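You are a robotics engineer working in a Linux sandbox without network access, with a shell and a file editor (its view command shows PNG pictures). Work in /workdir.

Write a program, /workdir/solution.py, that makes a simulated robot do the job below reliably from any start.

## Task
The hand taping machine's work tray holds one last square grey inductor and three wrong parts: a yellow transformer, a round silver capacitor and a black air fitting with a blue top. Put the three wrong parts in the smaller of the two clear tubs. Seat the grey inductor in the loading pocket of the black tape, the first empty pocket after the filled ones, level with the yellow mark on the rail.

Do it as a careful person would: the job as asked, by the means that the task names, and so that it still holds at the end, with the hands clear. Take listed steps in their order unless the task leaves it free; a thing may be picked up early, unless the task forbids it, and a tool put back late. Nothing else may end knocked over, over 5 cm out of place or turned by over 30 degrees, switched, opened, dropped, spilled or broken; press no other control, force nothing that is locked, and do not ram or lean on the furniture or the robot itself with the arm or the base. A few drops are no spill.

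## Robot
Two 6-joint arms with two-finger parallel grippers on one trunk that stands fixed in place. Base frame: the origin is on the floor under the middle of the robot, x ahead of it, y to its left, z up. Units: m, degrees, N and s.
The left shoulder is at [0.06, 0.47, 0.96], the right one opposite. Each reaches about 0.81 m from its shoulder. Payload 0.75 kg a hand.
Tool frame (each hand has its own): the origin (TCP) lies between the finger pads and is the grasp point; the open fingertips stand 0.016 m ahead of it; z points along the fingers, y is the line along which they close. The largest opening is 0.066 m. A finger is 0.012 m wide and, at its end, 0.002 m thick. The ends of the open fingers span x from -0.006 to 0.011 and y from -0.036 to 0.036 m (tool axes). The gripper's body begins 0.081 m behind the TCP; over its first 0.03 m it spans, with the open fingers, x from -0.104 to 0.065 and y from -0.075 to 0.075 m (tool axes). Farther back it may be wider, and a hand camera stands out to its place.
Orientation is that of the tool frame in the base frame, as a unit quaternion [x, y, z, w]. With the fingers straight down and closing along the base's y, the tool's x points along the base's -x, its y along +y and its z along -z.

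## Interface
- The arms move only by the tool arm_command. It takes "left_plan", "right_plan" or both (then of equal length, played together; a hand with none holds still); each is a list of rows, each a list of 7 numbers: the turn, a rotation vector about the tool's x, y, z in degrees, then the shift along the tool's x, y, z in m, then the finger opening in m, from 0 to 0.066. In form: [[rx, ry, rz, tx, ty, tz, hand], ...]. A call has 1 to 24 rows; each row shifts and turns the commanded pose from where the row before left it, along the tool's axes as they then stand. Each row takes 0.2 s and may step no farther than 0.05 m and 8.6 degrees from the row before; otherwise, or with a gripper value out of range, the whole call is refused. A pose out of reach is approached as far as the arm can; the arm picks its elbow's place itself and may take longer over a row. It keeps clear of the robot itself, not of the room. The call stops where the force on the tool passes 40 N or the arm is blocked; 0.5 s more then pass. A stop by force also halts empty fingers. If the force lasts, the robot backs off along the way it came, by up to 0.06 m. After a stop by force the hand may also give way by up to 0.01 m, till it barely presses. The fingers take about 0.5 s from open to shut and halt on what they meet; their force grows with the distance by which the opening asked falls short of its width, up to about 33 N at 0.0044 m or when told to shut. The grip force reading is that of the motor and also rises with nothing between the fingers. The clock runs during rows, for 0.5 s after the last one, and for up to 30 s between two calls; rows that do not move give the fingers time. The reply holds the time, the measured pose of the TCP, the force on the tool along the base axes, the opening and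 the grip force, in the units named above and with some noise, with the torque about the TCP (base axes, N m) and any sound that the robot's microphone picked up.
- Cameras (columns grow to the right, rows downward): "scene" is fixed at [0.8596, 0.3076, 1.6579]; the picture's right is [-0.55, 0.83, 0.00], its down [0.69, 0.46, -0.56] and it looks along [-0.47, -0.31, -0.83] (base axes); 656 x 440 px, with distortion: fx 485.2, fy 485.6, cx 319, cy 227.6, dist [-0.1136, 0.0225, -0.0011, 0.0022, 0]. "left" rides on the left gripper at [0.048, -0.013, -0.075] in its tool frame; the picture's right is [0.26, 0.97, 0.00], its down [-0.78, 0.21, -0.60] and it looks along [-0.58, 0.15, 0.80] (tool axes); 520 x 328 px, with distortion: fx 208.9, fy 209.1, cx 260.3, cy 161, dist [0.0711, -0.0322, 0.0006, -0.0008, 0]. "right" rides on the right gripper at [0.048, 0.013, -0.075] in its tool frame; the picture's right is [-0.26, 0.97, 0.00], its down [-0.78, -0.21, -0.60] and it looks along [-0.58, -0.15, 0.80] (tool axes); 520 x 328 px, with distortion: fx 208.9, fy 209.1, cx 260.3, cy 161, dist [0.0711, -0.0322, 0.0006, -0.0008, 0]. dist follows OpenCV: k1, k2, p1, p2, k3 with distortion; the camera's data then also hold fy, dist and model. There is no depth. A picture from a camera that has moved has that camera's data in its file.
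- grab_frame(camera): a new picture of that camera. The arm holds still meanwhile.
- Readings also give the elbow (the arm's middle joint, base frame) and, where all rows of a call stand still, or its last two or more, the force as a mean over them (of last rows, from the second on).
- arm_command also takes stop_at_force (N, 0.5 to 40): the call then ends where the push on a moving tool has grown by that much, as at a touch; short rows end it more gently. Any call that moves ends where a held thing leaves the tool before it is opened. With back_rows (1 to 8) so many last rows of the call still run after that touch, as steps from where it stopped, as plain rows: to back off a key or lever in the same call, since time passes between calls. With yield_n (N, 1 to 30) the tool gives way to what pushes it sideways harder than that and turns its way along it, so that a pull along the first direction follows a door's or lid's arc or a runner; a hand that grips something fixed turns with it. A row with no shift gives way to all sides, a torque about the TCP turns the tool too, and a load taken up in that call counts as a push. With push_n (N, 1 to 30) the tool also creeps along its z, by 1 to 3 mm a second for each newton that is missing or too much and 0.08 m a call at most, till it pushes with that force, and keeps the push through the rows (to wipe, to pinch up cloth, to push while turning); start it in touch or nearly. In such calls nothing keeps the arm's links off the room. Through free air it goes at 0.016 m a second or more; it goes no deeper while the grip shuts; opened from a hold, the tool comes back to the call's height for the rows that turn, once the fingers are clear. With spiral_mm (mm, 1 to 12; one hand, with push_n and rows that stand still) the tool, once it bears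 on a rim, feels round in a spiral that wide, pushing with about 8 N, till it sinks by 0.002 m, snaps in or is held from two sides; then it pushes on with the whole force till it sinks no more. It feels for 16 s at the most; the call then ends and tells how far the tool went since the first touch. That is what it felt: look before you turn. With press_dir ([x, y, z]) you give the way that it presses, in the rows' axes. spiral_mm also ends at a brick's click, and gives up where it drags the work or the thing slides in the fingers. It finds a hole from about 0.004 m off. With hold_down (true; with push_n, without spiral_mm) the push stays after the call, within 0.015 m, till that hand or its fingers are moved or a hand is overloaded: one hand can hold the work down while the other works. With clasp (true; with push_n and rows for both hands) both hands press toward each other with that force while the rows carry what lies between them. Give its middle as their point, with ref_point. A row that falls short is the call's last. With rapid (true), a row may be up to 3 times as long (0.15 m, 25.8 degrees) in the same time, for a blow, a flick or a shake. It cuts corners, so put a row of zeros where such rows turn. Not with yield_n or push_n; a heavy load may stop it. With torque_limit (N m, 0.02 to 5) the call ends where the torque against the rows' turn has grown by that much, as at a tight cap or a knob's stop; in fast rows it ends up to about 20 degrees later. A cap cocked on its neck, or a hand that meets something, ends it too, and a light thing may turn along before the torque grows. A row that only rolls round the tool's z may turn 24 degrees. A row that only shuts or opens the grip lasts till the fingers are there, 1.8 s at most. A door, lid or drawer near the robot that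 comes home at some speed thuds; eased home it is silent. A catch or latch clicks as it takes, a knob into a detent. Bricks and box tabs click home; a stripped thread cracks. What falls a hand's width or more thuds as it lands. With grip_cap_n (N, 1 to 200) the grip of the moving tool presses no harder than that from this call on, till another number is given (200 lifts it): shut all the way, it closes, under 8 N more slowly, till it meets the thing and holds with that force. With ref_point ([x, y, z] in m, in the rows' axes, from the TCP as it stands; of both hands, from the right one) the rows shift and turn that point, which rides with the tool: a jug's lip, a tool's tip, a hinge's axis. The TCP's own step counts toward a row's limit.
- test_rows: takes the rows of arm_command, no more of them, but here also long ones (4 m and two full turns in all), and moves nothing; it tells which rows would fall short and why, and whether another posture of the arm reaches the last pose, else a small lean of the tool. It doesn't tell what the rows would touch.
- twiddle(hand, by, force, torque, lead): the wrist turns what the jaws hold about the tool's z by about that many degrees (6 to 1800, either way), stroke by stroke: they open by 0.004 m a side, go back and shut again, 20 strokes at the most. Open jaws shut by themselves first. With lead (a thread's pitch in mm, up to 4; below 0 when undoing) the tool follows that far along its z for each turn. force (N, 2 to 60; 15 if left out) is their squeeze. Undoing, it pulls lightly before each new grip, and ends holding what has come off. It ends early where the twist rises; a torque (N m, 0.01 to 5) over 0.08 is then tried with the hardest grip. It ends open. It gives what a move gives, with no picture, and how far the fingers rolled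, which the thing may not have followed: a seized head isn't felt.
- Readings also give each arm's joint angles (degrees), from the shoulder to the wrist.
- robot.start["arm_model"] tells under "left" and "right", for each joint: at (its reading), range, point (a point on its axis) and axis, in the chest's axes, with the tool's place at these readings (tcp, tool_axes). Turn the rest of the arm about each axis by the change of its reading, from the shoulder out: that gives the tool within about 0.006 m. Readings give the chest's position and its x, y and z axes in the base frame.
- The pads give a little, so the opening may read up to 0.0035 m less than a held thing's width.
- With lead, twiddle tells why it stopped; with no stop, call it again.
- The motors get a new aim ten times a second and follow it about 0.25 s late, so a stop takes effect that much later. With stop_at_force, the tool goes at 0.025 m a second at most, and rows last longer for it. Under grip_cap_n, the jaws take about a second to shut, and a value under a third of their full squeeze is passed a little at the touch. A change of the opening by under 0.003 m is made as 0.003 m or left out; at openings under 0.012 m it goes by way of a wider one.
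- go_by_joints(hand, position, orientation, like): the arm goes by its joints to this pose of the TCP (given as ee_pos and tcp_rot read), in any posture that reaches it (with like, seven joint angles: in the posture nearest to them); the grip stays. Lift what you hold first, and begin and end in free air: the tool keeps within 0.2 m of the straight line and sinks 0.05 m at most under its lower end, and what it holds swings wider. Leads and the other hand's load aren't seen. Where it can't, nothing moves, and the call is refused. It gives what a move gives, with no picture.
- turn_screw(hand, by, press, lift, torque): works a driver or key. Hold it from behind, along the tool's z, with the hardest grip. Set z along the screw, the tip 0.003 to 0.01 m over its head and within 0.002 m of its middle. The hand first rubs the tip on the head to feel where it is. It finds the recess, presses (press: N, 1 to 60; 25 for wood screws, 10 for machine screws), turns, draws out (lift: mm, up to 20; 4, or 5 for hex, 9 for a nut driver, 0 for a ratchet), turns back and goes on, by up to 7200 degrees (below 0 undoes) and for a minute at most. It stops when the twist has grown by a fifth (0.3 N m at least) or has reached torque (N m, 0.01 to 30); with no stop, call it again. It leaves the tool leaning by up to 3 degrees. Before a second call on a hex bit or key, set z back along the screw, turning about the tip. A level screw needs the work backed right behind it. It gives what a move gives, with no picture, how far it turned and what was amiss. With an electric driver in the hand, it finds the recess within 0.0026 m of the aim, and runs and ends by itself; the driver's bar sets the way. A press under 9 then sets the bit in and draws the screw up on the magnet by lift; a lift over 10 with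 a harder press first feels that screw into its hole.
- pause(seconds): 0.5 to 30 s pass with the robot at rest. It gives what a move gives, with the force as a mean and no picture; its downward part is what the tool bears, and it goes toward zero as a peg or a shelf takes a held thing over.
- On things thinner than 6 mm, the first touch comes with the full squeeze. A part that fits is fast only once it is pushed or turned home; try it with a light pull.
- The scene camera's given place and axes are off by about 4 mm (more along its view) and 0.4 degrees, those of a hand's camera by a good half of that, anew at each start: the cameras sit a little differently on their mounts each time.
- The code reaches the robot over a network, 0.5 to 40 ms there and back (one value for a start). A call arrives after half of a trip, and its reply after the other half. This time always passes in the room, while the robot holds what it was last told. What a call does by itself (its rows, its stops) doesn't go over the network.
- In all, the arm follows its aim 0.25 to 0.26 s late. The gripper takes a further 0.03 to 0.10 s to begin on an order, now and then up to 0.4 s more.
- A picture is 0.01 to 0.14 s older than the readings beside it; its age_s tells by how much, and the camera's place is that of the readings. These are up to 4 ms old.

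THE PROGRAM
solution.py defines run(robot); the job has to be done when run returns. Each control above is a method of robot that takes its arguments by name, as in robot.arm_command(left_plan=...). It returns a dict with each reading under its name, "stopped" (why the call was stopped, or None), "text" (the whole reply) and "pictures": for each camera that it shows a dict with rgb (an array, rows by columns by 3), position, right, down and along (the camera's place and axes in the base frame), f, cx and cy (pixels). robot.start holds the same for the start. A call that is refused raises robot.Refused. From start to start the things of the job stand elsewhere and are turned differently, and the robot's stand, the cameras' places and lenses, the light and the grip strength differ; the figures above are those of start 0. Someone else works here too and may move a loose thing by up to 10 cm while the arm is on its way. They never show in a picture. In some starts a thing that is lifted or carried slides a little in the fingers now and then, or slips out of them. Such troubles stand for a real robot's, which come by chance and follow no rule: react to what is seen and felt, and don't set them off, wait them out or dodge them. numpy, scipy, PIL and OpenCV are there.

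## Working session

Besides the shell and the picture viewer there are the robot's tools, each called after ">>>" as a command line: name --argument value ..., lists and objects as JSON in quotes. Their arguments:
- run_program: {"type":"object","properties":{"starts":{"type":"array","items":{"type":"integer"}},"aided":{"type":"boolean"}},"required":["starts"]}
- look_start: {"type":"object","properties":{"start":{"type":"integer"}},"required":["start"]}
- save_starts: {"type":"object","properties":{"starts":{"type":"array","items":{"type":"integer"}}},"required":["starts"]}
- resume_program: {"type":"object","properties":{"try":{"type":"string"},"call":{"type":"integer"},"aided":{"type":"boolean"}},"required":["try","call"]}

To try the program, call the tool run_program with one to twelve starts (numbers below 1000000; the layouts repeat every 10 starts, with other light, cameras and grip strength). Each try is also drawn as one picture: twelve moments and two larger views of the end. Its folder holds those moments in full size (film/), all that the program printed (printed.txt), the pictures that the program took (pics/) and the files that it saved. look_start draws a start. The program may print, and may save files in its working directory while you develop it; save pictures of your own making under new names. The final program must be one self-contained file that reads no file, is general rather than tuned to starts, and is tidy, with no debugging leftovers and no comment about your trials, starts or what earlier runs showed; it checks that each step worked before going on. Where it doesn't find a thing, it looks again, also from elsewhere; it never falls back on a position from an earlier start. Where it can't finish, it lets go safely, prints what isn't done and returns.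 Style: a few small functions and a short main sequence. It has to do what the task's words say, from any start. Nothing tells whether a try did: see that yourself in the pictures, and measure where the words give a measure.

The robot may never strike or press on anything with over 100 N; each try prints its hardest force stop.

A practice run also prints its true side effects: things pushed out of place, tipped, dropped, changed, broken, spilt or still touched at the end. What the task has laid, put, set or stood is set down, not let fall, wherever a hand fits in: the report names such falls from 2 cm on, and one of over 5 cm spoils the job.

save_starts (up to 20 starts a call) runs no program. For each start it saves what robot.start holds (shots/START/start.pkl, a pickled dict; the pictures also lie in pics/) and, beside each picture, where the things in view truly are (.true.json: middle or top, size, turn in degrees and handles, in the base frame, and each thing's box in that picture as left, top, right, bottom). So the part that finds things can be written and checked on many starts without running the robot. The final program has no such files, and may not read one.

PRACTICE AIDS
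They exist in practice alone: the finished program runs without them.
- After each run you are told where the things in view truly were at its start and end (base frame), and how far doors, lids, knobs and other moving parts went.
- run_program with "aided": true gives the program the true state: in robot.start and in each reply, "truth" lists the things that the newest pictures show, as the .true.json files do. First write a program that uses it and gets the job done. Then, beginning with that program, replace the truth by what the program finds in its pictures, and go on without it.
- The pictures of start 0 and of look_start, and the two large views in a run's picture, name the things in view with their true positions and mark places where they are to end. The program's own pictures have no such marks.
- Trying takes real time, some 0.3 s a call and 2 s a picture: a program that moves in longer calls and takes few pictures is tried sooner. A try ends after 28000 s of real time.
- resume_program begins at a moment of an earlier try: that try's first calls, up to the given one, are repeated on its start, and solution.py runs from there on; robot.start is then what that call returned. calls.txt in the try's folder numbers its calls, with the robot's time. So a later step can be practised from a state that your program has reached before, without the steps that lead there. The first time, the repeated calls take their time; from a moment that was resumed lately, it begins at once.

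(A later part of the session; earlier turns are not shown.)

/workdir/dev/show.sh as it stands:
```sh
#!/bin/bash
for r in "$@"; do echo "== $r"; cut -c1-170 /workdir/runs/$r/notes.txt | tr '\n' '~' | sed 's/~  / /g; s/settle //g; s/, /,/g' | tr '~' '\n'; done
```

```bash
cd /workdir && dev/show.sh 010_start10 | head -14 | cut -c1-420; dev/show.sh 010_start13 | head -12 | cut -c1-420; grep -h MISHAP runs/010*/notes.txt | sort | uniq -c; grep -h "^put" runs/010*/notes.txt | awk '{print $2,$3,$4,$5}' | sed 's/\[.*//' | sort | uniq -c
```

```text
== 010_start10
left cal [1.3,0.9,-0.4,-3.6,-0.0,1.9] [-2.7,-2.7,4.7,-2.6,-0.3,2.8] 754 704
right cal [0.3,0.4,-0.5,-1.5,0.5,-0.8] [-4.6,0.3,1.7,-0.9,-3.6,3.3] 585 467
small tub [0.227,-0.225,1.283] 42.4 err(1.0,-1.0,-1)
large tub [0.126,0.001,1.623] 36.0 err(2.0,1.0,-1) see air r0 s0.90 [0.202,0.131] 18 err(2.0,1.5,37) see tra r0 s0.82 [0.106,-0.195] 6 err(1.0,0.0,-2) see ind r0 s0.91 [0.153,-0.057] 8 err(0.5,1.5,2) see cap r0 s1.04 [0.073,-0.263] 45 err(0.5,-0.5,-1)
pick right transformer h6 t17 l0 r0.574 see tra r0 s0.88 [0.106,-0.194] 8 err(1.0,1.0,0) [1.0,-1.3,-2.1] see tra r0 s0.95 [0.106,-0.194] 8 err(1.0,1.0,0) [-1.6,-0.2,-1.8] gripped 16.8
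put right transformer relay [0.08,-0.162,0.798] cost 0.309 h53 t16 l0 r0.564 [0.9,1.9,1.4] see tra r0 s0.94 [0.081,-0.161] 53 err(0.0,0.0,0)
pick right transformer h53 t17 l0 r0.568 see tra r0 s0.90 [0.082,-0.16] 53 err(0.5,0.5,0) [-1.7,-0.2,-1.3] see tra r0 s0.92 [0.081,-0.162] 51 err(-0.5,-1.5,-2) [2.4,-1.1,1.2] gripped 16.8
put right transformer relay [0.08,-0.162,0.798] cost 0.308 h53 t16 l0 r0.568 [1.9,-1.0,0.7] see tra r0 s0.94 [0.084,-0.161] 51 err(-0.5,0.5,0)
pick right transformer h51 t17 l0 r0.570 see tra r0 s0.89 [0.084,-0.161] 53 err(-0.5,0.5,2) [-1.4,1.8,1.0] see tra r0 s0.92 [0.084,-0.162] 51 err(0.0,0.0,0) [1.3,-0.3,-0.3] gripped 16.8
put right transformer relay [0.08,-0.162,0.798] cost 0.309 h53 t16 l0 r0.569 [0.2,0.4,1.5] see tra r0 s0.94 [0.08,-0.161] 52 err(0.0,0.5,0)
pick right transformer h52 t16 l0 r0.567 see tra r0 s0.90 [0.081,-0.161] 52 err(0.5,1.0,0) [1.0,-1.9,-0.4] see tra r0 s0.93 [0.081,-0.162] 52 err(0.5,0.0,0) [-0.7,1.4,0.5] gripped 16.8
put right transformer relay [0.08,-0.162,0.798] cost 0.307 h53 t16 l0 r0.568 [-0.2,-2.0,-0.9] see tra r0 s0.95 [0.08,-0.164] 52 err(0.0,1.0,-1)
pick right transformer h52 t16 l0 r0.566 see tra r0 s0.89 [0.08,-0.164] 54 err(0.0,1.0,1) [-0.3,1.0,1.2] see tra r0 s0.92 [0.08,-0.165] 52 err(0.0,0.0,-1) [-1.4,-0.4,-2.6] gripped 16.8
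== 010_start13
left cal [-0.1,-0.1,0.2,2.8,-1.3,0.4] [-3.5,7.0,2.6,-2.6,-0.1,1.4] 914 809
right cal [-0.1,0.7,-0.7,-2.4,2.8,1.8] [-4.4,7.7,2.5,0.8,-2.5,1.8] 522 402
small tub [0.245,-0.184,1.51] 45.0 err(0.0,0.0,-0)
large tub [0.161,0.041,1.632] 40.2 err(1.0,0.0,-0) see air r0 s0.86 [0.081,0.183] 36 err(1.0,1.0,27) see tra r0 s0.87 [0.091,-0.241] 47 err(1.0,0.0,0) see ind r0 s0.90 [0.19,-0.017] 8 err(0.5,-0.5,2) see cap r0 s1.02 [0.133,-0.22] 58 err(1.0,0.5,6)
pick right transformer h47 t16 l0 r0.512 see tra r0 s0.93 [0.091,-0.24] 45 err(0.5,0.5,-2) [0.7,-1.3,0.2] see tra r0 s0.92 [0.091,-0.24] 47 err(0.5,0.5,0) [-0.6,0.6,0.3] gripped 16.8
put right transformer relay [0.08,-0.147,0.798] cost 0.296 h53 t16 l0 r0.573 [0.7,-0.2,0.0] see tra r0 s0.94 [0.08,-0.147] 51 err(0.0,0.5,0)
pick left transformer h-39 t16 l0 r0.564 see tra r0 s0.98 [0.081,-0.148] 51 err(1.0,-0.5,0) [-1.6,1.1,-0.5] see tra r0 s1.03 [0.081,-0.149] 51 err(1.0,-1.0,0) [0.8,1.1,-0.2] gripped 20.8
put left transformer relay [0.08,-0.147,0.798] cost 0.282 h-52 t16 l-0 r0.564 [-0.4,-0.4,-0.6] see tra r3 s0.69 [0.053,-0.145] 47 err(-26.0,1.5,9) see tra r0 s0.80 [0.051,-0.161] 90 err(-28.0,-14.0,-38)
pick right transformer h0 t10 l0 r0.580 see tra r0 s0.37 [0.065,-0.15] 33 err(-14.0,-3.0,-5)
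small tub [0.245,-0.184,1.51] 44.9 err(0.0,0.0,-0)
large tub [0.161,0.041,1.641] 41.4 err(1.0,0.0,0) see air r0 s0.86 [0.081,0.183] 67 err(1.0,1.0,-32) see tra r0 s0.91 [0.08,-0.146] 39 err(1.0,1.0,1) see ind r0 s0.87 [0.189,-0.017] 3 err(0.0,-0.5,-3) see cap r0 s1.00 [0.133,-0.22] 56 err(1.0,0.5,4)
     10 left air fitting relay
      2 left capacitor relay 
      4 left inductor pocket 
      8 left transformer relay 
     27 right air fitting relay
     29 right capacitor relay 
     35 right transformer relay 
```

```bash
cd /workdir/dev; wc -l src/*; cat src/a_core.py
```

```text
  271 src/a_core.py
  209 src/b_arm.py
  258 src/c_things.py
  109 src/d_plan.py
  283 src/e_job.py
 1130 total
"""Clears the work tray of a hand taping machine and loads its last inductor.

Places are in the machine's frame: the origin lies on the floor under the loading pocket, x points
across the tape toward the tray, y along the tape toward the filled pockets, z up. Poses are 4 x 4.
"""
import collections
import copy
import itertools

import cv2
import numpy as np
from scipy import ndimage
from scipy.spatial.transform import Rotation

TRAY_Z, POCKET_Z, TAPE_Z, PITCH = 0.796, 0.802, 0.815, 0.036
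TRAY_NEAR, TRAY_FAR, TRAY_RIGHT, TRAY_LEFT = 0.060, 0.319, -0.327, 0.200
WALL_Z, SIDE_WALL_NEAR = 0.918, 0.158
OPEN, TIP, PAD_X, PLAY = 0.066, 0.016, 0.004, 0.014
def note(*a): print(*[np.round(x, 3).tolist() if isinstance(x, (np.ndarray, float)) else x for x in a], file=open("notes.txt", "a"))  #DEV


# ---------------------------------------------------------------- geometry

def pose(position=(0, 0, 0), rotation=np.eye(3)):
    """Builds a pose, or a stack of them."""
    position, rotation = np.asarray(position, float), np.asarray(rotation, float)
    T = np.zeros(np.broadcast_shapes(position.shape[:-1], rotation.shape[:-2]) + (4, 4))
    T[..., :3, :3], T[..., :3, 3], T[..., 3, 3] = rotation, position, 1
    return T


def turn(vector):
    return cv2.Rodrigues(np.asarray(vector, float))[0]


def turn_between(A, B):
    """The rotation vector that takes pose A to pose B, in A's axes."""
    return Rotation.from_matrix(A[:3, :3].T @ B[:3, :3]).as_rotvec()


def squared_up(*axes):
    u, _, vt = np.linalg.svd(np.transpose(axes))
    return u @ vt


def carry(T, points):
    return points @ T[..., :3, :3].swapaxes(-1, -2) + T[..., None, :3, 3]


def upright(x, y, yaw, z=0.0):
    return pose((x, y, z), turn((0, 0, yaw)))


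def wrapped(angle, period):
    return (angle + period / 2) % period - period / 2


def grid(*axes):
    return np.stack(np.meshgrid(*axes, indexing="ij"), -1).reshape(-1, len(axes))


def span(half, step):
    return np.arange(-half, half + step / 2, step)


def peaks(values, size, count):
    """The indices of the highest local maxima of an array."""
    found = np.argwhere(values == ndimage.maximum_filter(values, size))
    return found[np.argsort(-values[tuple(found.T)])[:count]]


def dotted(segments, spacing):
    """Points along line segments, and the direction of the line at each."""
    points, directions = [], []
    for a, b in np.asarray(segments, float):
        length = np.linalg.norm(b - a)
        count = max(2, round(length / spacing))
        points.append(a + np.outer((np.arange(count) + 0.5) / count, b - a))
        directions.append(np.tile((b - a) / length, (count, 1)))
    return np.vstack(points), np.vstack(directions)


def square_edges(half, centre):
    corners = half * np.array([(-1, -1, 0), (1, -1, 0), (1, 1, 0), (-1, 1, 0)]) + centre
    return list(zip(corners, np.roll(corners, -1, 0)))


def machine_edges():
    """The machine's edges; seen from above, each has its brighter side on its left."""
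    near, far, right, left, wall = TRAY_NEAR, TRAY_FAR, TRAY_RIGHT, TRAY_LEFT, SIDE_WALL_NEAR
    filled = [edge for k in range(1, 10) for edge in square_edges(0.009, (0, k * PITCH, 0.812))]
    lines = [((0.0226, 0.33, 0.8132), (0.0226, -0.3, 0.8132)),
             ((-0.0236, -0.3, 0.815), (-0.0236, 0.33, 0.815)),
             ((0.0344, -0.3, 0.8157), (0.0344, 0.33, 0.8157)),
             ((near, left, TRAY_Z), (near, right, TRAY_Z)),
             ((near, right - 0.002, TRAY_Z), (wall, right - 0.002, TRAY_Z)),
             ((wall, right, TRAY_Z), (far, right, TRAY_Z)),
             ((far - 0.0007, right, TRAY_Z), (far - 0.0007, left, TRAY_Z)),
             ((far + 0.0015, left, WALL_Z), (far + 0.0015, right, WALL_Z)),
             ((far, right, WALL_Z), (wall, right, WALL_Z))]
    return tuple(np.vstack(both) for both in zip(dotted(filled, 0.006), dotted(lines, 0.01)))


MACHINE_EDGES = machine_edges()
TRAY_EDGES = [(a, b) for a, b in itertools.combinations(
    grid((TRAY_NEAR, TRAY_FAR), (TRAY_RIGHT, TRAY_LEFT), (TRAY_Z, WALL_Z)), 2)
    if (a != b).sum() == 1 and (b[2] == TRAY_Z or a[0] == TRAY_FAR)]
LAST_FILLED, FIRST_EMPTY = (dotted(square_edges(0.009, (0, y, 0.812)), 0.006) for y in (PITCH, 0))


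# ---------------------------------------------------------------- pictures

class View:
    """An undistorted picture and the pose of the camera that took it."""
    MARGIN = 24

    def __init__(self, picture):
        lens = np.array([[picture["f"], 0, picture["cx"]], [0, picture["fy"], picture["cy"]], [0, 0, 1]])
        self.focal, self.centre = lens.diagonal()[:2], lens[:2, 2] + self.MARGIN
        self.size = np.array(picture["rgb"].shape[1::-1]) + 2 * self.MARGIN
        ideal = lens.copy()
        ideal[:2, 2] = self.centre
        maps = cv2.initUndistortRectifyMap(lens, np.array(picture["dist"]), None, ideal,
                                           tuple(self.size), cv2.CV_32FC1)
        rgb = picture["rgb"].astype(np.float32)
        self.rgb = cv2.remap(rgb, *maps, cv2.INTER_CUBIC, borderMode=cv2.BORDER_REPLICATE)
        self.inside = cv2.remap(np.ones(rgb.shape[:2], np.uint8), *maps, cv2.INTER_NEAREST)
        self.free = self.inside.copy()
        self.given = pose(picture["position"], squared_up(picture["right"], picture["down"], picture["along"]))
        self.pose = self.given
        self.slopes = {blur: self.slope(blur) for blur in (0.8, 1.5, 2.5)}

    def copy(self):
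        """A copy with a mask of its own."""
        twin = copy.copy(self)
        twin.free = self.free.copy()
        return twin

    def slope(self, blur):
        down, right = np.gradient(cv2.GaussianBlur(self.rgb.mean(2), (0, 0), blur))
        return 2.5 * blur * np.dstack([right, down])

    def project(self, points, camera=None):
        camera = self.pose if camera is None else camera
        local = (points - camera[:3, 3]) @ camera[:3, :3]
        return local[..., :2] / np.maximum(local[..., 2:], 1e-3) * self.focal + self.centre

    def at(self, image, pixels):
        """The image's values at the nearest pixels; zero outside of it."""
        u, v = np.moveaxis(np.rint(pixels).astype(int), -1, 0)
        within = (u >= 0) & (u < self.size[0]) & (v >= 0) & (v < self.size[1])
        values = image[v * within, u * within]
        values[~within] = 0
        return values

    def cover(self, mask, points, margin=0, value=0, camera=None):
        """Paints the outline of a convex body into a mask."""
        hull = cv2.convexHull(self.project(points, camera).clip(-9000, 9000).astype(np.int32))
        cv2.fillConvexPoly(mask, hull, value)
        if margin:
            cv2.polylines(mask, [hull], True, value, 2 * margin)

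    def normals(self, edges, camera=None):
        """Where edge points show, and the way toward their brighter side."""
        points, directions = edges
        pixels = self.project(points, camera)
        along = self.project(points + 1e-3 * directions, camera) - pixels
        along /= np.linalg.norm(along, axis=-1, keepdims=True) + 1e-9
        return pixels, along[..., ::-1] * (1, -1)

    def edge_support(self, pixels, normals, blur=2.5):
        """How well the picture shows edges at these places: from -1 to 1 for each."""
        steepness = (self.at(self.slopes[blur], pixels) * normals).sum(-1)
        return np.tanh(steepness / 30) * self.at(self.free, pixels)

    def agreement(self, camera):
        """How well the machine shows where it should, with its filled pockets ending at the origin."""
        machine, filled, empty = (self.edge_support(*self.normals(edges, camera), blur=0.8).sum()
                                  for edges in (MACHINE_EDGES, LAST_FILLED, FIRST_EMPTY))
        return machine + 4 * (filled - empty)

    def match(self, edges, camera, radius, mask):
        """The edge points that are seen, the nearest edge pixel of each and its normal."""
        pixels, normals = self.normals(edges, camera)
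        offsets = span(radius, 0.25)
        probes = pixels[:, None] + normals[:, None] * offsets[:, None]
        profile = sum(ndimage.map_coordinates(self.slopes[0.8][..., k], probes.T[::-1], order=1).T
                      * normals[:, k:k + 1] for k in range(2))
        peak, height = profile.argmax(1), profile.max(1)
        weights = (profile - 0.6 * height[:, None]).clip(0) * (abs(offsets - offsets[peak, None]) <= 1.5)
        found = pixels + normals * (weights @ offsets / (weights.sum(1) + 1e-9))[:, None]
        seen = self.at(mask, probes).all(1) & (height > 12) & (peak > 0) & (peak < len(offsets) - 1)
        return edges[0][seen], found[seen], normals[seen]


def derivative(function, state, step=1e-4):
    base = function(state)
    return base, np.stack([(function(state + d) - base) / step for d in step * np.eye(len(state))], -1)


def align(sightings, state, prior, covariance, radii=(7, 5, 3, 2.5)):
    """Fits a state so that model edges fall on the edges in the pictures.

    A sighting is a view, edges, a mask and a function from the state to the camera's pose.
    Returns the state and its covariance.
    """
    stiffness = np.linalg.inv(covariance)
    for radius in radii:
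        matches = [(view, camera, *view.match(edges, camera(state), radius, mask))
                   for view, edges, mask, camera in sightings]

        def misses(s):
            return np.concatenate([((view.project(points, camera(s)) - found) * normals).sum(1)
                                   for view, camera, points, found, normals in matches])

        for _ in range(3):
            miss, slopes = derivative(misses, state)
            weighted = slopes.T * (0.5 / (1 + (5 * miss / radius) ** 2))
            information = weighted @ slopes + stiffness
            state = state - np.linalg.solve(information, weighted @ miss + stiffness @ (state - prior))
    return state, np.linalg.inv(information)


def best_guesses(sightings, guesses, count):
    """The few distinct guesses of a small state under which the edges fit best."""
    support, shifts = 0, []
    for view, edges, _, camera in sightings:
        start = np.zeros(guesses.shape[1])
        seen = view.at(view.inside, view.project(edges[0], camera(start))) > 0
        edges = edges[0][seen][::2], edges[1][seen][::2]
        pixels, slopes = derivative(lambda s: view.project(edges[0], camera(s)), start)
        normals = view.normals(edges, camera(start))[1]
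        support += view.edge_support(pixels + np.einsum("pij,gj->gpi", slopes, guesses), normals).sum(1)
        shifts.append(slopes[::8].reshape(-1, len(start)))
    shifts, chosen = guesses @ np.vstack(shifts).T, []
    for _ in range(count):
        chosen.append(support.argmax())
        support[(shifts - shifts[chosen[-1]]).std(1) < 5] = -np.inf
    return guesses[chosen]


def rough_frames(view):
    """The likeliest poses of the machine in the base frame, from a search over all of them."""
    points, directions = (part[::2] for part in MACHINE_EDGES)
    xs, ys, yaws = 0.42 + span(0.2, 0.005), 0.1 + span(0.3, 0.01), np.radians(span(12, 1.5))
    support = []
    for yaw in yaws:
        frames = pose(grid(xs, ys, [0]), turn((0, 0, yaw)))
        edges = carry(frames, points), directions @ frames[0, :3, :3].T
        support.append(view.edge_support(*view.normals(edges, view.given), blur=1.5).sum(1).reshape(len(xs), -1))
    return [upright(xs[i], ys[j], yaws[k]) for k, i, j in peaks(np.array(support), 5, 16)]


def locate_machine(view):
    """Poses the scene view in the machine's frame; returns that frame's pose in the base frame."""
    spread = np.diag(np.square([0.03] * 3 + [0.004] * 3 + [0.007] * 3))

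    def fit(guess):
        def camera(s):
            return np.linalg.inv(guess @ upright(*s[:3])) @ view.given @ pose(s[3:6], turn(s[6:]))

        state = align([(view, MACHINE_EDGES, view.free, camera)], np.zeros(9), 0, spread, (5, 3, 2.5))[0]
        return view.agreement(camera(state)), guess @ upright(*state[:3]), camera(state)

    _, frame, camera = max(map(fit, rough_frames(view)), key=lambda result: result[0])
    slides = pose(grid([0], span(0.3, 0.002), [0]))
    along_tape = np.array([view.agreement(np.linalg.inv(slide) @ camera) for slide in slides])
    fits = [fit(frame @ slides[k]) for k, in peaks(along_tape, 7, 8)]
    agreement, frame, view.pose = max(fits, key=lambda result: result[0])
    view.fits = [(f[0], *f[1][:2, 3].round(3)) for f in fits]  #DEV
    return frame if agreement > 150 else None
```

```bash
cd /workdir/dev; cat src/b_arm.py
```

```text
# ---------------------------------------------------------------- arms

def finger_edges():
    """The outline of the open fingers' ends, in the tool's frame."""
    path = np.array([(-0.0143, 0.0036, -0.02), (-0.0012, 0, TIP), (0.0089, 0.0002, TIP), (0.0132, 0.0151, -0.01)])
    one = np.stack([path[:-1], path[1:]], 1) + (0, OPEN / 2, 0)
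    return dotted(np.vstack([one, one[:, ::-1] * (1, -1, 1)]), 0.002)


def finger_bodies(opening):
    """Convex pieces of the fingers in the tool's frame, each as two rings of four corners."""
    slices = [(-0.002, 0.010, 0.002, TIP), (-0.013, 0.016, 0.014, -0.01), (-0.023, 0.023, 0.023, -0.034),
              (-0.031, 0.029, 0.026, -0.05), (-0.024, 0.022, 0.026, -0.075)]
    rings = [[(x, opening / 2 + y, z) for x in (back, front) for y in (0, thick)] for back, front, thick, z in slices]
    return [np.array(a + b) * (1, side, 1) for a, b in zip(rings, rings[1:]) for side in (1, -1)]


def line(start, goal, step):
    """Poses along the straight way from one pose to another, closer together near its end."""
    rotation, shift = turn_between(start, goal), goal[:3, 3] - start[:3, 3]
    count = int(1.4 * max(np.linalg.norm(shift), 0.25 * np.linalg.norm(rotation)) / step) + 1
    return [pose(start[:3, 3] + f * shift, start[:3, :3] @ turn(f * rotation))
            for f in 1 - np.linspace(1, 0, count + 1)[1:] ** 1.4]


FINGER_EDGES = finger_edges()


class Mishap(Exception):
    """A step went wrong; it may be tried again."""


class Arm:
    """One arm: its model, its calibration against the machine, and its moves.

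    The calibration holds six joint offsets, a shift of the arm's base and one of its camera.
    """
    JOINTS = [0, 1, 3, 4, 5, 6]
    REACH, EASY_REACH = 0.593, 0.585
    LEAD_UP = np.radians([0.15, 0.55, 0.4, 0.1, 0.2, 0.35])
    LEAD_DOWN = np.radians([-0.15, -1.75, -0.4, -0.55, -0.2, -0.25])
    SPREAD = np.r_[np.radians([1, 1, 1, 3, 2.5, 4]), 0.012, 0.03, 0.005, [0.003] * 3]
    DRIFT = np.r_[np.radians([0.05, 0.1, 0.1, 0.15, 0.15, 0.15]), [0.0002] * 3, 0, 0, 0]

    def __init__(self, robot, side, machine, readings):
        self.robot, self.side, self.base = robot, side, np.linalg.inv(machine)
        start, model = robot.start, robot.start["arm_model"][side]
        chest = self.base @ pose(start["chest position"], squared_up(*start["chest axes"]))
        self.pivots = carry(chest, np.array(model["point"])[self.JOINTS])
        self.axes = np.array(model["axis"])[self.JOINTS] @ chest[:3, :3].T
        self.axes /= np.linalg.norm(self.axes, axis=1, keepdims=True)
        self.rest = np.radians(model["at"])[self.JOINTS]
        self.rest_tool = chest @ pose(model["tcp"], squared_up(*model["tool_axes"]))
        self.shoulder = self.pivots[1]
        self.error, self.covariance = np.zeros(12), np.diag(self.SPREAD ** 2)
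        self.lead, self.opening, self.calibrated = np.zeros(6), OPEN, False
        self.read(start)
        self.mount = np.linalg.inv(self.forward(self.joints)) @ self.base @ View(start["pictures"][side]).given
        self.read(readings)

    def forward(self, joints):
        T = np.eye(4)
        for axis, pivot, angle in zip(self.axes, self.pivots, joints - self.rest):
            rotation = turn(axis * angle)
            T = T @ pose(pivot - rotation @ pivot, rotation)
        return T @ self.rest_tool

    def inverse(self, goal, joints):
        def miss(q):
            T = self.forward(q)
            return np.r_[T[:3, 3] - goal[:3, 3], 0.2 * turn_between(goal, T)]

        for _ in range(12):
            error, slopes = derivative(miss, joints, 1e-6)
            if abs(error).max() < 1e-5:
                break
            joints = joints - np.linalg.solve(slopes.T @ slopes + 1e-6 * np.eye(6), slopes.T @ error)
        return joints

    def true_tool(self, joints, error):
        return pose(error[6:9]) @ self.forward(joints + error[:6])

    @property
    def tool(self):
        return self.true_tool(self.joints, self.error)

    def read(self, reply):
        rotation = Rotation.from_quat(reply[self.side + "_tcp_rot"]).as_matrix()
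        rough = np.radians(reply[self.side + "_joint angles"])[self.JOINTS]
        self.joints = self.inverse(self.base @ pose(reply[self.side + "_ee_pos"], rotation), rough)
        self.width = reply[self.side + "_width"]

    def photograph(self):
        """A new view, and the function that gives its camera's pose for a calibration."""
        view = View(self.robot.grab_frame(camera=self.side)["pictures"][self.side])
        joints = self.joints = self.inverse(self.base @ view.given @ np.linalg.inv(self.mount), self.joints)
        for body in finger_bodies(self.width):
            view.cover(view.free, body, 3, camera=self.in_hand(self.error))
        return view, lambda error: self.true_tool(joints, error) @ self.in_hand(error)

    def in_hand(self, error):
        return pose(error[9:]) @ self.mount

    def calibrate(self, shots):
        """Finds the calibration from several views, if they show the machine well enough."""
        fingers = [(view, FINGER_EDGES, view.inside, self.in_hand) for view, _ in shots]
        prior, covariance = align(fingers, self.error, self.error, self.covariance, (12, 8, 5, 3))
        wrist_and_slide = np.eye(12)[[3, 4, 5, 7]]
        guesses = grid(*(np.radians(span(half, 1)) for half in (6, 6, 9)), span(0.075, 0.015))
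        rough = [(view, MACHINE_EDGES, view.free, lambda s, camera=camera: camera(prior + s @ wrist_and_slide))
                 for view, camera in shots]
        machine = [(view, MACHINE_EDGES, view.free, camera) for view, camera in shots]
        fits = [align(machine, prior + guess @ wrist_and_slide, prior, covariance, (7, 5, 5, 3, 2.5))
                for guess in best_guesses(rough, guesses, 10)]
        agreements = [sum(view.agreement(camera(error)) for view, camera in shots) for error, _ in fits]
        if max(agreements) > 250:
            (self.error, self.covariance), self.calibrated = fits[np.argmax(agreements)], True
        note(self.side, "cal", np.degrees(self.error[:6]).round(1), (self.error[6:] * 1e3).round(1), round(max(agreements)), round(max([0] + [a for a, f in zip(agreements, fits) if abs(f[0][7] - self.error[7]) > 0.01])))  #DEV

    def register(self, view, camera):
        """Poses a view against the machine's edges, which keeps the calibration up to date."""
        self.error, self.covariance = align([(view, MACHINE_EDGES, view.free, camera)], self.error, self.error,
                                            self.covariance + np.diag(self.DRIFT ** 2), (4, 3, 2.5))
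        view.pose = camera(self.error)
        return view

    def outline(self, opening):
        """Points on those edges of the hand that face the work, in the tool's frame."""
        fingers, lens = finger_bodies(opening), self.mount[1, 3]
        lines = [(body[k], body[k + 4]) for body in fingers for k in range(4)]
        lines += [((x, -0.08, -0.074), (x, 0.08, -0.074)) for x in (-0.024, 0.024)]
        lines += [((-0.024, y, -0.074), (0.024, y, -0.074)) for y in (-0.08, 0.08)]
        lines += [((-0.104, -0.025, -0.088), (-0.104, 0.025, -0.088))]
        for y in (1.15 * lens - 0.011, 1.15 * lens + 0.011):
            lines += [((0.024, y, -0.076), (0.055, y, -0.071)), ((0.055, y, -0.071), (0.068, y, -0.086))]
        return np.vstack([dotted(lines, 0.008)[0], fingers[0][:4], fingers[1][:4]])

    def posture(self, position, fingers):
        """For places and directions of the tool, the wrist's distance from the shoulder and its downward bend."""
        wrist = position - 0.2 * fingers - self.shoulder - self.error[6:9]
        reach, level = np.linalg.norm(wrist, axis=-1), np.linalg.norm(wrist[..., :2], axis=-1)
        forearm = np.arctan2(wrist[..., 2], level) - np.arccos((reach / 0.606).clip(max=1))
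        outward = (fingers[..., :2] * wrist[..., :2]).sum(-1) / level
        return reach, forearm - np.arctan2(fingers[..., 2], outward)

    def within_reach(self, T):
        """The pose, drawn toward the shoulder as far as needed."""
        inward = np.r_[self.shoulder[:2] - T[:2, 3], 0]
        while self.posture(T[:3, 3], T[:3, 2])[0] > self.EASY_REACH:
            T = pose(0.002 * inward) @ T
        return T

    @property
    def holding(self):
        return self.opening == 0 and self.width > 0.008

    def command(self, rows):
        """Plays rows; False if they were cut short."""
        for k in range(0, len(rows), 24):
            reply = self.robot.arm_command(**{self.side + "_plan": np.array(rows[k:k + 24]).tolist()})
            self.read(reply)
            if reply["stopped"]:
                note("STOPPED", reply["stopped"][:90], self.tool[:3, 3], self.width)  #DEV
                self.lead = np.zeros(6)
            if self.opening == 0 and not self.holding:
                self.opening = 0.015
                raise Mishap("the fingers are empty")
            if reply["stopped"]:
                return False
        return True

    def rows(self, goal, step):
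        """Rows that take the tool straight to a pose, leading each joint by what its friction takes up."""
        joints, aim, rows = self.joints, self.forward(self.joints + self.lead), []
        for T in line(self.tool, goal, step):
            change = self.inverse(pose(-self.error[6:9]) @ T, joints + self.error[:6]) - self.error[:6] - joints
            change[abs(change) < 0.0015] = 0
            joints = joints + change
            self.lead = np.select([change > 0, change < 0], [self.LEAD_UP, self.LEAD_DOWN], self.lead)
            for after in line(aim, self.forward(joints + self.lead), 0.035):
                shift = aim[:3, :3].T @ (after[:3, 3] - aim[:3, 3])
                rows.append([*np.degrees(turn_between(aim, after)), *shift, self.opening])
                aim = after
        return rows

    def move(self, goal, step=0.006):
        """Goes to a pose. Near full reach the joints' friction alone can trip the force stop; there it goes on."""
        for _ in range(10):
            if self.command(self.rows(goal, step)):
                return
            if self.posture(self.tool[:3, 3], self.tool[:3, 2])[0] < 0.565:
                break
        raise Mishap(f"the {self.side} arm is blocked")

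    def settle(self, goal, tolerance):
        """Moves slowly to a pose near by, and again while the tool rests too far from it."""
        for _ in range(3):
            self.move(goal)
            note("  settle", ((self.tool[:3, 3] - goal[:3, 3]) * 1e3).round(1))  #DEV
            if np.linalg.norm(self.tool[:3, 3] - goal[:3, 3]) < tolerance:
                break

    def grip(self, opening):
        self.opening = opening
        for _ in range(3):
            if self.command([[0] * 6 + [opening]] * 2):
                break
```

```bash
cd /workdir/dev; cat src/c_things.py
```

```text
# ---------------------------------------------------------------- things

TRAY_XS, TRAY_YS = np.arange(0.05, 0.33, 0.001), np.arange(-0.335, 0.24, 0.001)
BARE_TRAY = grid((TRAY_NEAR + 0.002, TRAY_FAR - 0.008), (TRAY_RIGHT + 0.003, TRAY_LEFT + 0.04), [TRAY_Z])
SENSOR = grid((0.037, 0.057), (-0.013, 0.013), (0.81, 0.829))
FAINTEST = 0.55
VIVID = 2.2 * np.eye(3, dtype=np.float32) - 0.4


def plan_view(view, xs, ys, z):
    """The pixel at which a view shows each cell of a level grid."""
    return view.project(grid(xs, ys, [z])).reshape(len(xs), len(ys), 2).astype(np.float32)


def sample(image, pixels):
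    return cv2.remap(image, pixels, None, cv2.INTER_LINEAR)


def contrast(view, pixels, cell):
    """How the colour at a grid of pixels differs from that of the bare tray around, and where the tray shows."""
    tray = np.zeros_like(view.free)
    view.cover(tray, BARE_TRAY, value=1)
    view.cover(tray, SENSOR, 3)
    rgb, mask = sample(view.rgb, pixels), sample(tray & view.free, pixels).astype(np.float32)
    bare, window = mask, (round(0.05 / cell),) * 2
    for _ in range(3):
        ground = cv2.blur(rgb * bare[..., None], window) / (cv2.blur(bare, window)[..., None] + 1e-4)
        ratio = (rgb + 1) / (ground + 1)
        bare = mask * (ratio.min(2) > 0.85)
    return (ratio.clip(0, 1.2) - 1) @ VIVID * mask[..., None], mask


class Patch:
    """The piece of a view around a spot on the tray, scaled so that a cell has a given size there."""
    HALF = 0.024

    def __init__(self, view, spot, offsets, cell):
        middle = spot + (0, 0, 0.008)
        ray, centre = middle - view.pose[:3, 3], view.project(middle)
        self.view, self.z, self.scale = view, middle[2], cell * view.focal[0] / max(ray @ view.pose[:3, 2], 0.03)
        self.half, slack = round(self.HALF / cell), round(1.5 * offsets.max() / cell)
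        steps = self.scale * np.arange(-self.half - slack, self.half + slack + 1)
        self.contrast, self.mask = contrast(view, (centre + np.dstack(np.meshgrid(steps, steps))).astype(np.float32), cell)
        shifts = plan_view(view, middle[0] + offsets, middle[1] + offsets, middle[2]) - centre
        self.shifts = (shifts / self.scale + slack).astype(np.float32)
        core = slice(self.half // 2 + slack, -self.half // 2 - slack)
        self.weight = self.mask[core, core].mean() / np.linalg.norm(ray)

    def compare(self, image):
        """For each shift of a rendered part: its product with the picture, and its own energy where the tray shows."""
        products = (cv2.matchTemplate(self.contrast, image, cv2.TM_CCORR),
                    cv2.matchTemplate(self.mask, np.square(image).sum(2), cv2.TM_CCORR))
        return self.weight * np.array([sample(product, self.shifts) for product in products])


def octagon(a, b, corner=0.1):
    half = np.array([(a, corner - b), (a, b - corner), (a - corner, b), (corner - a, b)])
    return np.vstack([half, -half])


def disc(radius):
    return octagon(radius, radius, 0.586 * radius)


def prism(outline, low, high, side, top=None):
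    """The faces of an upright prism given in mm, each with its colour as a share of the tray's."""
    foot, head = (np.c_[outline, np.full(len(outline), z)] / 1000 for z in (low, high))
    sides = [(np.array([foot[k - 1], foot[k], head[k], head[k - 1]]), side) for k in range(len(outline))]
    return [(head, top or side), (foot[::-1], side), *sides]


class Part:
    """A small part. Its pose has its origin under its middle; its rest tells which side is down."""
    RESTS = [turn(np.radians(v)).round() for v in ((0, 0, 0), (90, 0, 0), (0, 90, 0), (180, 0, 0))]

    def __init__(self, name, size, square, faces):
        self.name, self.own_size, self.own_square = name, np.array(size) / 1000, square
        self.faces = np.array([np.resize(face, (8, 3)) for face, _ in faces]) - (0, 0, self.own_size[2] / 2)
        self.normals = np.cross(self.faces[:, 2] - self.faces[:, 0], self.faces[:, 3] - self.faces[:, 1])
        self.counts = [len(face) for face, _ in faces]
        self.colours = [((colour - np.ones(3)) @ VIVID).tolist() for _, colour in faces]
        self.pose, self.rest = None, 0

    @property
    def size(self):
        return abs(self.RESTS[self.rest] @ self.own_size)

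    @property
    def square(self):
        return self.own_square or self.rest in (1, 2)

    def corners(self):
        return grid((-0.5, 0.5), (-0.5, 0.5), (0, 1)) * self.size

    def block(self):
        return *self.pose[:2, 3], yaw_of(self.pose), *self.size[:2] / 2, self.pose[2, 3] + self.size[2]

    def render(self, T, patch):
        """The contrast that the part would make in a patch, with its middle at a pose."""
        view, faces = patch.view, carry(T, self.faces)
        cells = (view.project(faces) - view.project(np.r_[T[:2, 3], patch.z])) / patch.scale + patch.half
        cells, rays = np.rint(16 * cells.clip(-999, 999)).astype(np.int32), faces.mean(1) - view.pose[:3, 3]
        facing = (rays @ T[:3, :3] * self.normals).sum(1) < 0
        image = np.zeros((2 * patch.half + 1, 2 * patch.half + 1, 3), np.float32)
        for k in np.argsort(-np.linalg.norm(rays, axis=1)):
            if facing[k]:
                cv2.fillConvexPoly(image, cells[k, :self.counts[k]], self.colours[k], shift=4)
        return cv2.GaussianBlur(image, (0, 0), 0.8 / patch.scale)

    def fit(self, views, spot, attitudes, reach, cell):
        """The attitude (rest, yaw) and the place near a spot at which the part best explains the views."""
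        offsets, sightings = span(reach, cell), []
        patches = sorted((Patch(view, spot, offsets, cell) for view in views), key=lambda patch: -patch.weight)[:3]
        for rest, yaw in attitudes:
            height = abs(self.RESTS[rest] @ self.own_size)[2]
            T = upright(*spot[:2], yaw, spot[2] + height / 2) @ pose(rotation=self.RESTS[rest])
            images = [self.render(T, patch) for patch in patches]
            product, energy = sum(patch.compare(image) for patch, image in zip(patches, images))
            whole = max(patch.weight * np.square(image).sum() for patch, image in zip(patches, images))
            strength = product / (energy + 0.1 * whole + 1e-6)
            scale = strength.clip(0.6, 1.1)
            gain = (2 * product - scale * energy) * scale * (1 if rest else 1.1)
            i, j = np.unravel_index(gain.argmax(), gain.shape)
            place = upright(spot[0] + offsets[i], spot[1] + offsets[j], yaw, spot[2])
            sightings.append(Sighting(gain[i, j], strength[i, j], self, place, rest))
        return max(sightings, key=lambda sighting: sighting.gain)

    def roughly(self, views, spot):
        counts = (12, 12, 12, 4) if self.own_square else (6, 24, 0, 4)
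        attitudes = [(rest, k * np.pi / 12) for rest, count in enumerate(counts) for k in range(count)]
        return self.fit(views, spot, attitudes, 0.012, 0.001)

    def adopt(self, views, rough, least=FAINTEST):
        """Refines a sighting and takes it for the part's pose; False, and no pose, if it is too faint."""
        attitudes = [(rough.rest, yaw) for yaw in yaw_of(rough.pose) + np.radians(span(12, 2))]
        fine = self.fit(views, rough.pose[:3, 3], attitudes, 0.004, 0.0005)
        self.pose, self.rest = fine.pose if fine.strength > least else None, fine.rest
        note("  see", self.name[:3], "r%d s%.2f" % (fine.rest, fine.strength), fine.pose[:2, 3], round(np.degrees(yaw_of(fine.pose))), TRUTH(self, fine.pose))  #DEV
        return self.pose is not None

    def hide(self, views):
        """Masks the part out of views, if its place is known."""
        for view in views if self.pose is not None else ():
            view.cover(view.free, carry(self.pose, self.corners()), 2)


def TRUTH(thing, T): return ""  #DEV
Sighting = collections.namedtuple("Sighting", "gain strength part pose rest")


def spots_of_note(views):
    """Where the views agree that something lies on the tray."""
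    maps = [contrast(view, plan_view(view, TRAY_XS, TRAY_YS, TRAY_Z + 0.008), 0.001) for view in views]
    strength = sum(np.linalg.norm(colours, axis=2).clip(0.2, 1) - 0.2 for colours, _ in maps)
    strength = cv2.GaussianBlur(strength / (sum(mask for _, mask in maps) + 0.5), (0, 0), 5)
    return np.array([(TRAY_XS[i], TRAY_YS[j]) for i, j in peaks(strength, 21, 9)
                     if strength[i, j] > 0.04]).reshape(-1, 2)


def make_parts():
    black, yellow, gold, blue = 0.28, (0.9, 0.71, 0.18), (0.6, 0.48, 0.22), (0.28, 0.51, 0.92)
    transformer = (prism(octagon(10.5, 9), 0, 2.5, black) + prism(octagon(9, 3.5), 13.5, 14.5, black, 0.52)
                   + prism(octagon(5.5, 8.5, 1.5), 5, 13.5, yellow, (1.1, 1.05, 0.5)))
    for x in (-7.25, 7.25):
        transformer += prism(octagon(1.75, 3.5) + (x, 0), 2.5, 13.5, black)
    capacitor = prism(octagon(8.3, 8.3, 1), 0, 3, black) + prism(disc(7.3), 3, 16, 0.7, 1.03)
    fitting = (prism(disc(8.3), 0, 7, gold) + prism(disc(6.2), 7, 21, 0.1) + prism(disc(7.5), 21, 24, blue)
               + prism(disc(2), 24, 24.5, 0.1))
    return [Part("transformer", (22, 18, 15), True, transformer),
            Part("capacitor", (17, 17, 17), False, capacitor),
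            Part("air fitting", (18, 18, 22), False, fitting),
            Part("inductor", (18, 18, 14), True, prism(octagon(9, 9, 3), 0, 14, 0.36, 0.56))]


def faint_lines(view):
    """The direction and clearness of the faint edges in a view, apart from the tray's own."""
    down, right = np.gradient(cv2.GaussianBlur(np.log(view.rgb.mean(2).clip(0) + 25), (0, 0), 0.8))
    mask, steepness = cv2.erode(view.free, np.ones((3, 3))), np.hypot(down, right) + 1e-9
    for edge in TRAY_EDGES:
        view.cover(mask, np.array(edge), 4)
    return np.dstack([right, down]) * (np.tanh(steepness / 0.012) / steepness * mask * (steepness < 0.12))[..., None]


def line_map(views, z):
    """The faint edges that the views agree on at a height, each as the square of its complex normal."""
    total = 0
    for view in views:
        pixels = plan_view(view, TRAY_XS, TRAY_YS, z)
        slopes = sample(faint_lines(view).astype(np.float32), pixels)
        across, along = ((slopes * step).sum(2) for step in np.gradient(pixels, axis=(0, 1)))
        total = total + np.exp(2j * np.arctan2(along, across)) * np.linalg.norm(slopes, axis=2)
    return ndimage.gaussian_filter(total, 1.7) - ndimage.gaussian_filter(total, 10)


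class Tub:
    """A clear tub, by the half sizes of its foot and its rim."""

    def __init__(self, name, foot, rim, height):
        self.name, self.foot, self.rim, self.top = name, np.array(foot), np.array(rim), TRAY_Z + height
        self.pose = None

    def contains(self, points, margin=0.0):
        return (abs(carry(np.linalg.inv(self.pose), points)[:, :2]) < self.foot - margin).all(1)

    def blocks(self):
        a, b = self.rim - 0.0015
        walls = [(a, 0, 0.002, b), (-a, 0, 0.002, b), (0, b, a, 0.002), (0, -b, a, 0.002)]
        return [(*(self.pose @ (x, y, 0, 1))[:2], yaw_of(self.pose), hx, hy, self.top) for x, y, hx, hy in walls]

    def support(self, maps, places):
        """How well line maps of foot and rim show the tub at places (x, y, yaw)."""
        middle = places[:, :1] - TRAY_XS[0] + 1j * (places[:, 1:2] - TRAY_YS[0])
        spin, total = np.exp(1j * places[:, 2:]), 0
        for lines, (a, b) in zip(maps, (self.foot, self.rim)):
            for offset, way, half in ((a, 1j, b), (-a, 1j, b), (1j * b, 1, a), (-1j * b, 1, a)):
                cells = 1000 * (middle + spin * (offset + way * span(half - 0.012, 0.008))) + 0.5 + 0.5j
                found = lines[cells.real.astype(int).clip(0, len(TRAY_XS) - 1), cells.imag.astype(int).clip(0, len(TRAY_YS) - 1)]
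                total = total + np.sqrt((-(found / (spin * way) ** 2).real.sum(1)).clip(0))
        return total

    def best_place(self, maps, axes):
        """The best of a grid of places, refined, and its support."""
        support = np.concatenate([self.support(maps, grid([x], *axes[1:])) for x in axes[0]])
        near = grid(span(0.003, 0.001), span(0.003, 0.001), np.radians(span(2.5, 0.5)))
        places = np.vstack([near + [axis[k] for axis, k in zip(axes, peak)]
                            for peak in peaks(support.reshape([len(axis) for axis in axes]), 5, 12)])
        support = self.support(maps, places)
        self.debug = places, support  #DEV
        return places[support.argmax()], support.max()

    def line_maps(self, views):
        return [line_map(views, z) for z in (TRAY_Z + 0.004, self.top)]

    def find(self, views):
        """Looks for the tub all over the tray; True if it is found."""
        axes = TRAY_XS[55:-55:3], TRAY_YS[55:-55:3], np.radians(np.arange(0, 180, 3))
        place, support = self.best_place(self.line_maps(views), axes)
        self.pose = upright(*place) if support > 24 else None
        note(self.name, place, round(support, 1), TRUTH(self, upright(*place)))  #DEV
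        return self.pose is not None

    def follow(self, views):
        """Corrects the tub's pose if the views show clearly that it has shifted."""
        maps, old = self.line_maps(views), np.r_[self.pose[:2, 3], yaw_of(self.pose)]
        place, support = self.best_place(maps, [a + span(*b) for a, b in zip(old, [(0.04, 0.003)] * 2 + [(0.4, 0.05)])])
        note("  tub", (place - old) * (1e3, 1e3, 57.3), round(support, 1), round(self.support(maps, old[None])[0], 1), TRUTH(self, upright(*place)))  #DEV
        if support > 1.2 * self.support(maps, old[None])[0]:
            self.pose = upright(*place)


def make_tubs():
    return Tub("small tub", (0.074, 0.050), (0.080, 0.0555), 0.0605), Tub("large tub", (0.095, 0.062), (0.100, 0.067), 0.046)


def yaw_of(T):
    return np.arctan2(T[1, 0], T[0, 0])
```

```bash
cd /workdir/dev; cat src/d_plan.py
```

```text
# ---------------------------------------------------------------- planning

def block(x0, x1, y0, y1, top):
    return (x0 + x1) / 2, (y0 + y1) / 2, 0, (x1 - x0) / 2, (y1 - y0) / 2, top


MACHINE_BLOCKS = [block(TRAY_FAR, TRAY_FAR + 0.006, TRAY_RIGHT, TRAY_LEFT, WALL_Z),
                  block(SIDE_WALL_NEAR, TRAY_FAR, TRAY_RIGHT - 0.006, TRAY_RIGHT, WALL_Z),
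                  block(0.028, 0.036, -0.33, 0.6, 0.816),  # rails
                  block(-0.038, -0.028, -0.33, 0.6, 0.816),
                  block(0.037, 0.056, -0.012, 0.012, 0.828),  # sensor
                  block(-0.13, -0.04, -0.23, -0.11, 0.80),  # feed button
                  block(-0.06, 0.4, 0.26, 0.6, 0.89),  # hoses
                  block(-0.06, 0.4, 0.31, 0.6, 1.3)]  # sealing station


def clearance(points, blocks):
    """The least distance of each set of points from blocks (x, y, yaw, half sizes, top)."""
    x, y, z = np.moveaxis(points.astype(np.float32), -1, 0)
    least = np.inf
    for bx, by, yaw, hx, hy, top in np.array(blocks, np.float32):
        c, s = np.cos(yaw), np.sin(yaw)
        gaps = abs(c * (x - bx) + s * (y - by)) - hx, abs(c * (y - by) - s * (x - bx)) - hy, z - top
        least = np.minimum(least, sum(gap.clip(0) ** 2 for gap in gaps).min(-1))
    return np.sqrt(least)


def pointing(heading, tilt, lean=0.0):
    """The tool's rotation with the fingers tilted from straight down toward a heading."""
    angles = np.stack(np.broadcast_arrays(heading, -tilt, lean), -1)
    return Rotation.from_euler("ZYX", angles).as_matrix() @ np.diag([-1, 1, -1])


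def heading_of(T):
    return np.arctan2(-T[1, 0], -T[0, 0])


def tilt_of(T):
    return np.arcsin(-T[2, 0])


class Goal:
    """Where a part is to stand: spots for its underside with a cost each, and the yaw it needs."""

    def __init__(self, name, spots, cost=0.0, yaw=None, leans=(0,), tolerance=0.005):
        self.name, self.spots, self.yaw, self.period = name, np.reshape(spots, (-1, 3)), yaw, np.pi / 2
        self.cost, self.leans, self.tolerance = cost + np.zeros(len(self.spots)), leans, tolerance


def best_hold(arm, part, goal, blocks, play, tilts=(0, np.inf)):
    """The cheapest way to hold a part at a goal: its cost, the tool's pose and the spot.

    The fingers open by play more than the part; the hand's tilt had best lie between the two tilts.
    """
    outward, step = goal.spots[0, :2] - arm.shoulder[:2], np.radians(7.5)
    azimuth, yaw = np.arctan2(outward[1], outward[0]), goal.yaw or 0.0
    headings = yaw + step * round((azimuth - yaw) / step) + span(10 * step, step)
    heading, tilt, lean = grid(headings, np.radians(np.arange(0, 51, 3.3)), np.radians(goal.leans)).T
    awkward = (tilt / 0.5) ** 4 + (heading - azimuth) ** 2 + (lean / 0.12) ** 2
    awkward += ((tilt - tilt.clip(*tilts)) / 0.12) ** 2
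    if goal.yaw is not None:
        awkward += (wrapped(heading - yaw, goal.period) / 0.12) ** 2

    tips = 0.0045 + 0.005 * np.sin(tilt)
    beyond = (part.size[2] - tips) / 2 * np.tan(tilt)
    rotation = pointing(heading, tilt, lean)
    offset = np.c_[beyond * np.cos(heading), beyond * np.sin(heading), tips] - rotation @ (PAD_X, 0, TIP)
    reach, bend = arm.posture(goal.spots[:, None] + offset, rotation[:, :, 2])
    cost = goal.cost[:, None] + awkward + ((reach - 0.57).clip(0) / 0.012) ** 2 + ((0.5 - bend).clip(0) / 0.15) ** 2
    spots, ways = np.nonzero((reach < arm.REACH) & (bend > 0.15) & np.isfinite(cost))

    best, hand, order = (np.inf, None, None), arm.outline(part.size[:2].max() + play), cost[spots, ways].argsort()
    for k in range(0, len(order), 400):
        spot, way = spots[order[k:k + 400]], ways[order[k:k + 400]]
        if cost[spot[0], way[0]] >= best[0]:
            break
        poses = pose(goal.spots[spot] + offset[way], rotation[way])
        gap = clearance(carry(poses, hand[::5]), blocks)
        gap[gap > 0.003] = clearance(carry(poses[gap > 0.003], hand), blocks)
        total = cost[spot, way] + np.where(gap > 0.003, ((0.011 - gap).clip(0) / 0.002) ** 2, np.inf)
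        if total.min() < best[0]:
            best = total.min(), poses[total.argmin()], goal.spots[spot[total.argmin()]]
    return best


def viewpoint(arm, target, turn_away, tilt, distance):
    """A pose from which the hand's camera sees a target well clear of the fingers."""
    outward = target[:2] - arm.shoulder[:2]
    rotation = pointing(np.arctan2(outward[1], outward[0]) + np.radians(turn_away), np.radians(tilt))
    return pose(target - rotation @ (arm.mount[:3, 3] + distance * np.array([-0.17, 0, 0.985])), rotation)


def lifted(T, height):
    return pose((0, 0, height)) @ T


def raised(T, height):
    return lifted(T, max(0.0, height - T[2, 3]))


def route(arm, goal, points, blocks):
    """Waypoints to a pose: up, across at the lowest height that is clear, and down."""
    for height in np.arange(0.84, 1.1, 0.01):
        ends = [arm.within_reach(raised(T, height)) for T in (arm.tool, goal)]
        if clearance(carry(np.array([ends[0], *line(*ends, 0.008)]), points), blocks).min() > 0.016:
            break
    return *ends, arm.within_reach(goal)
```

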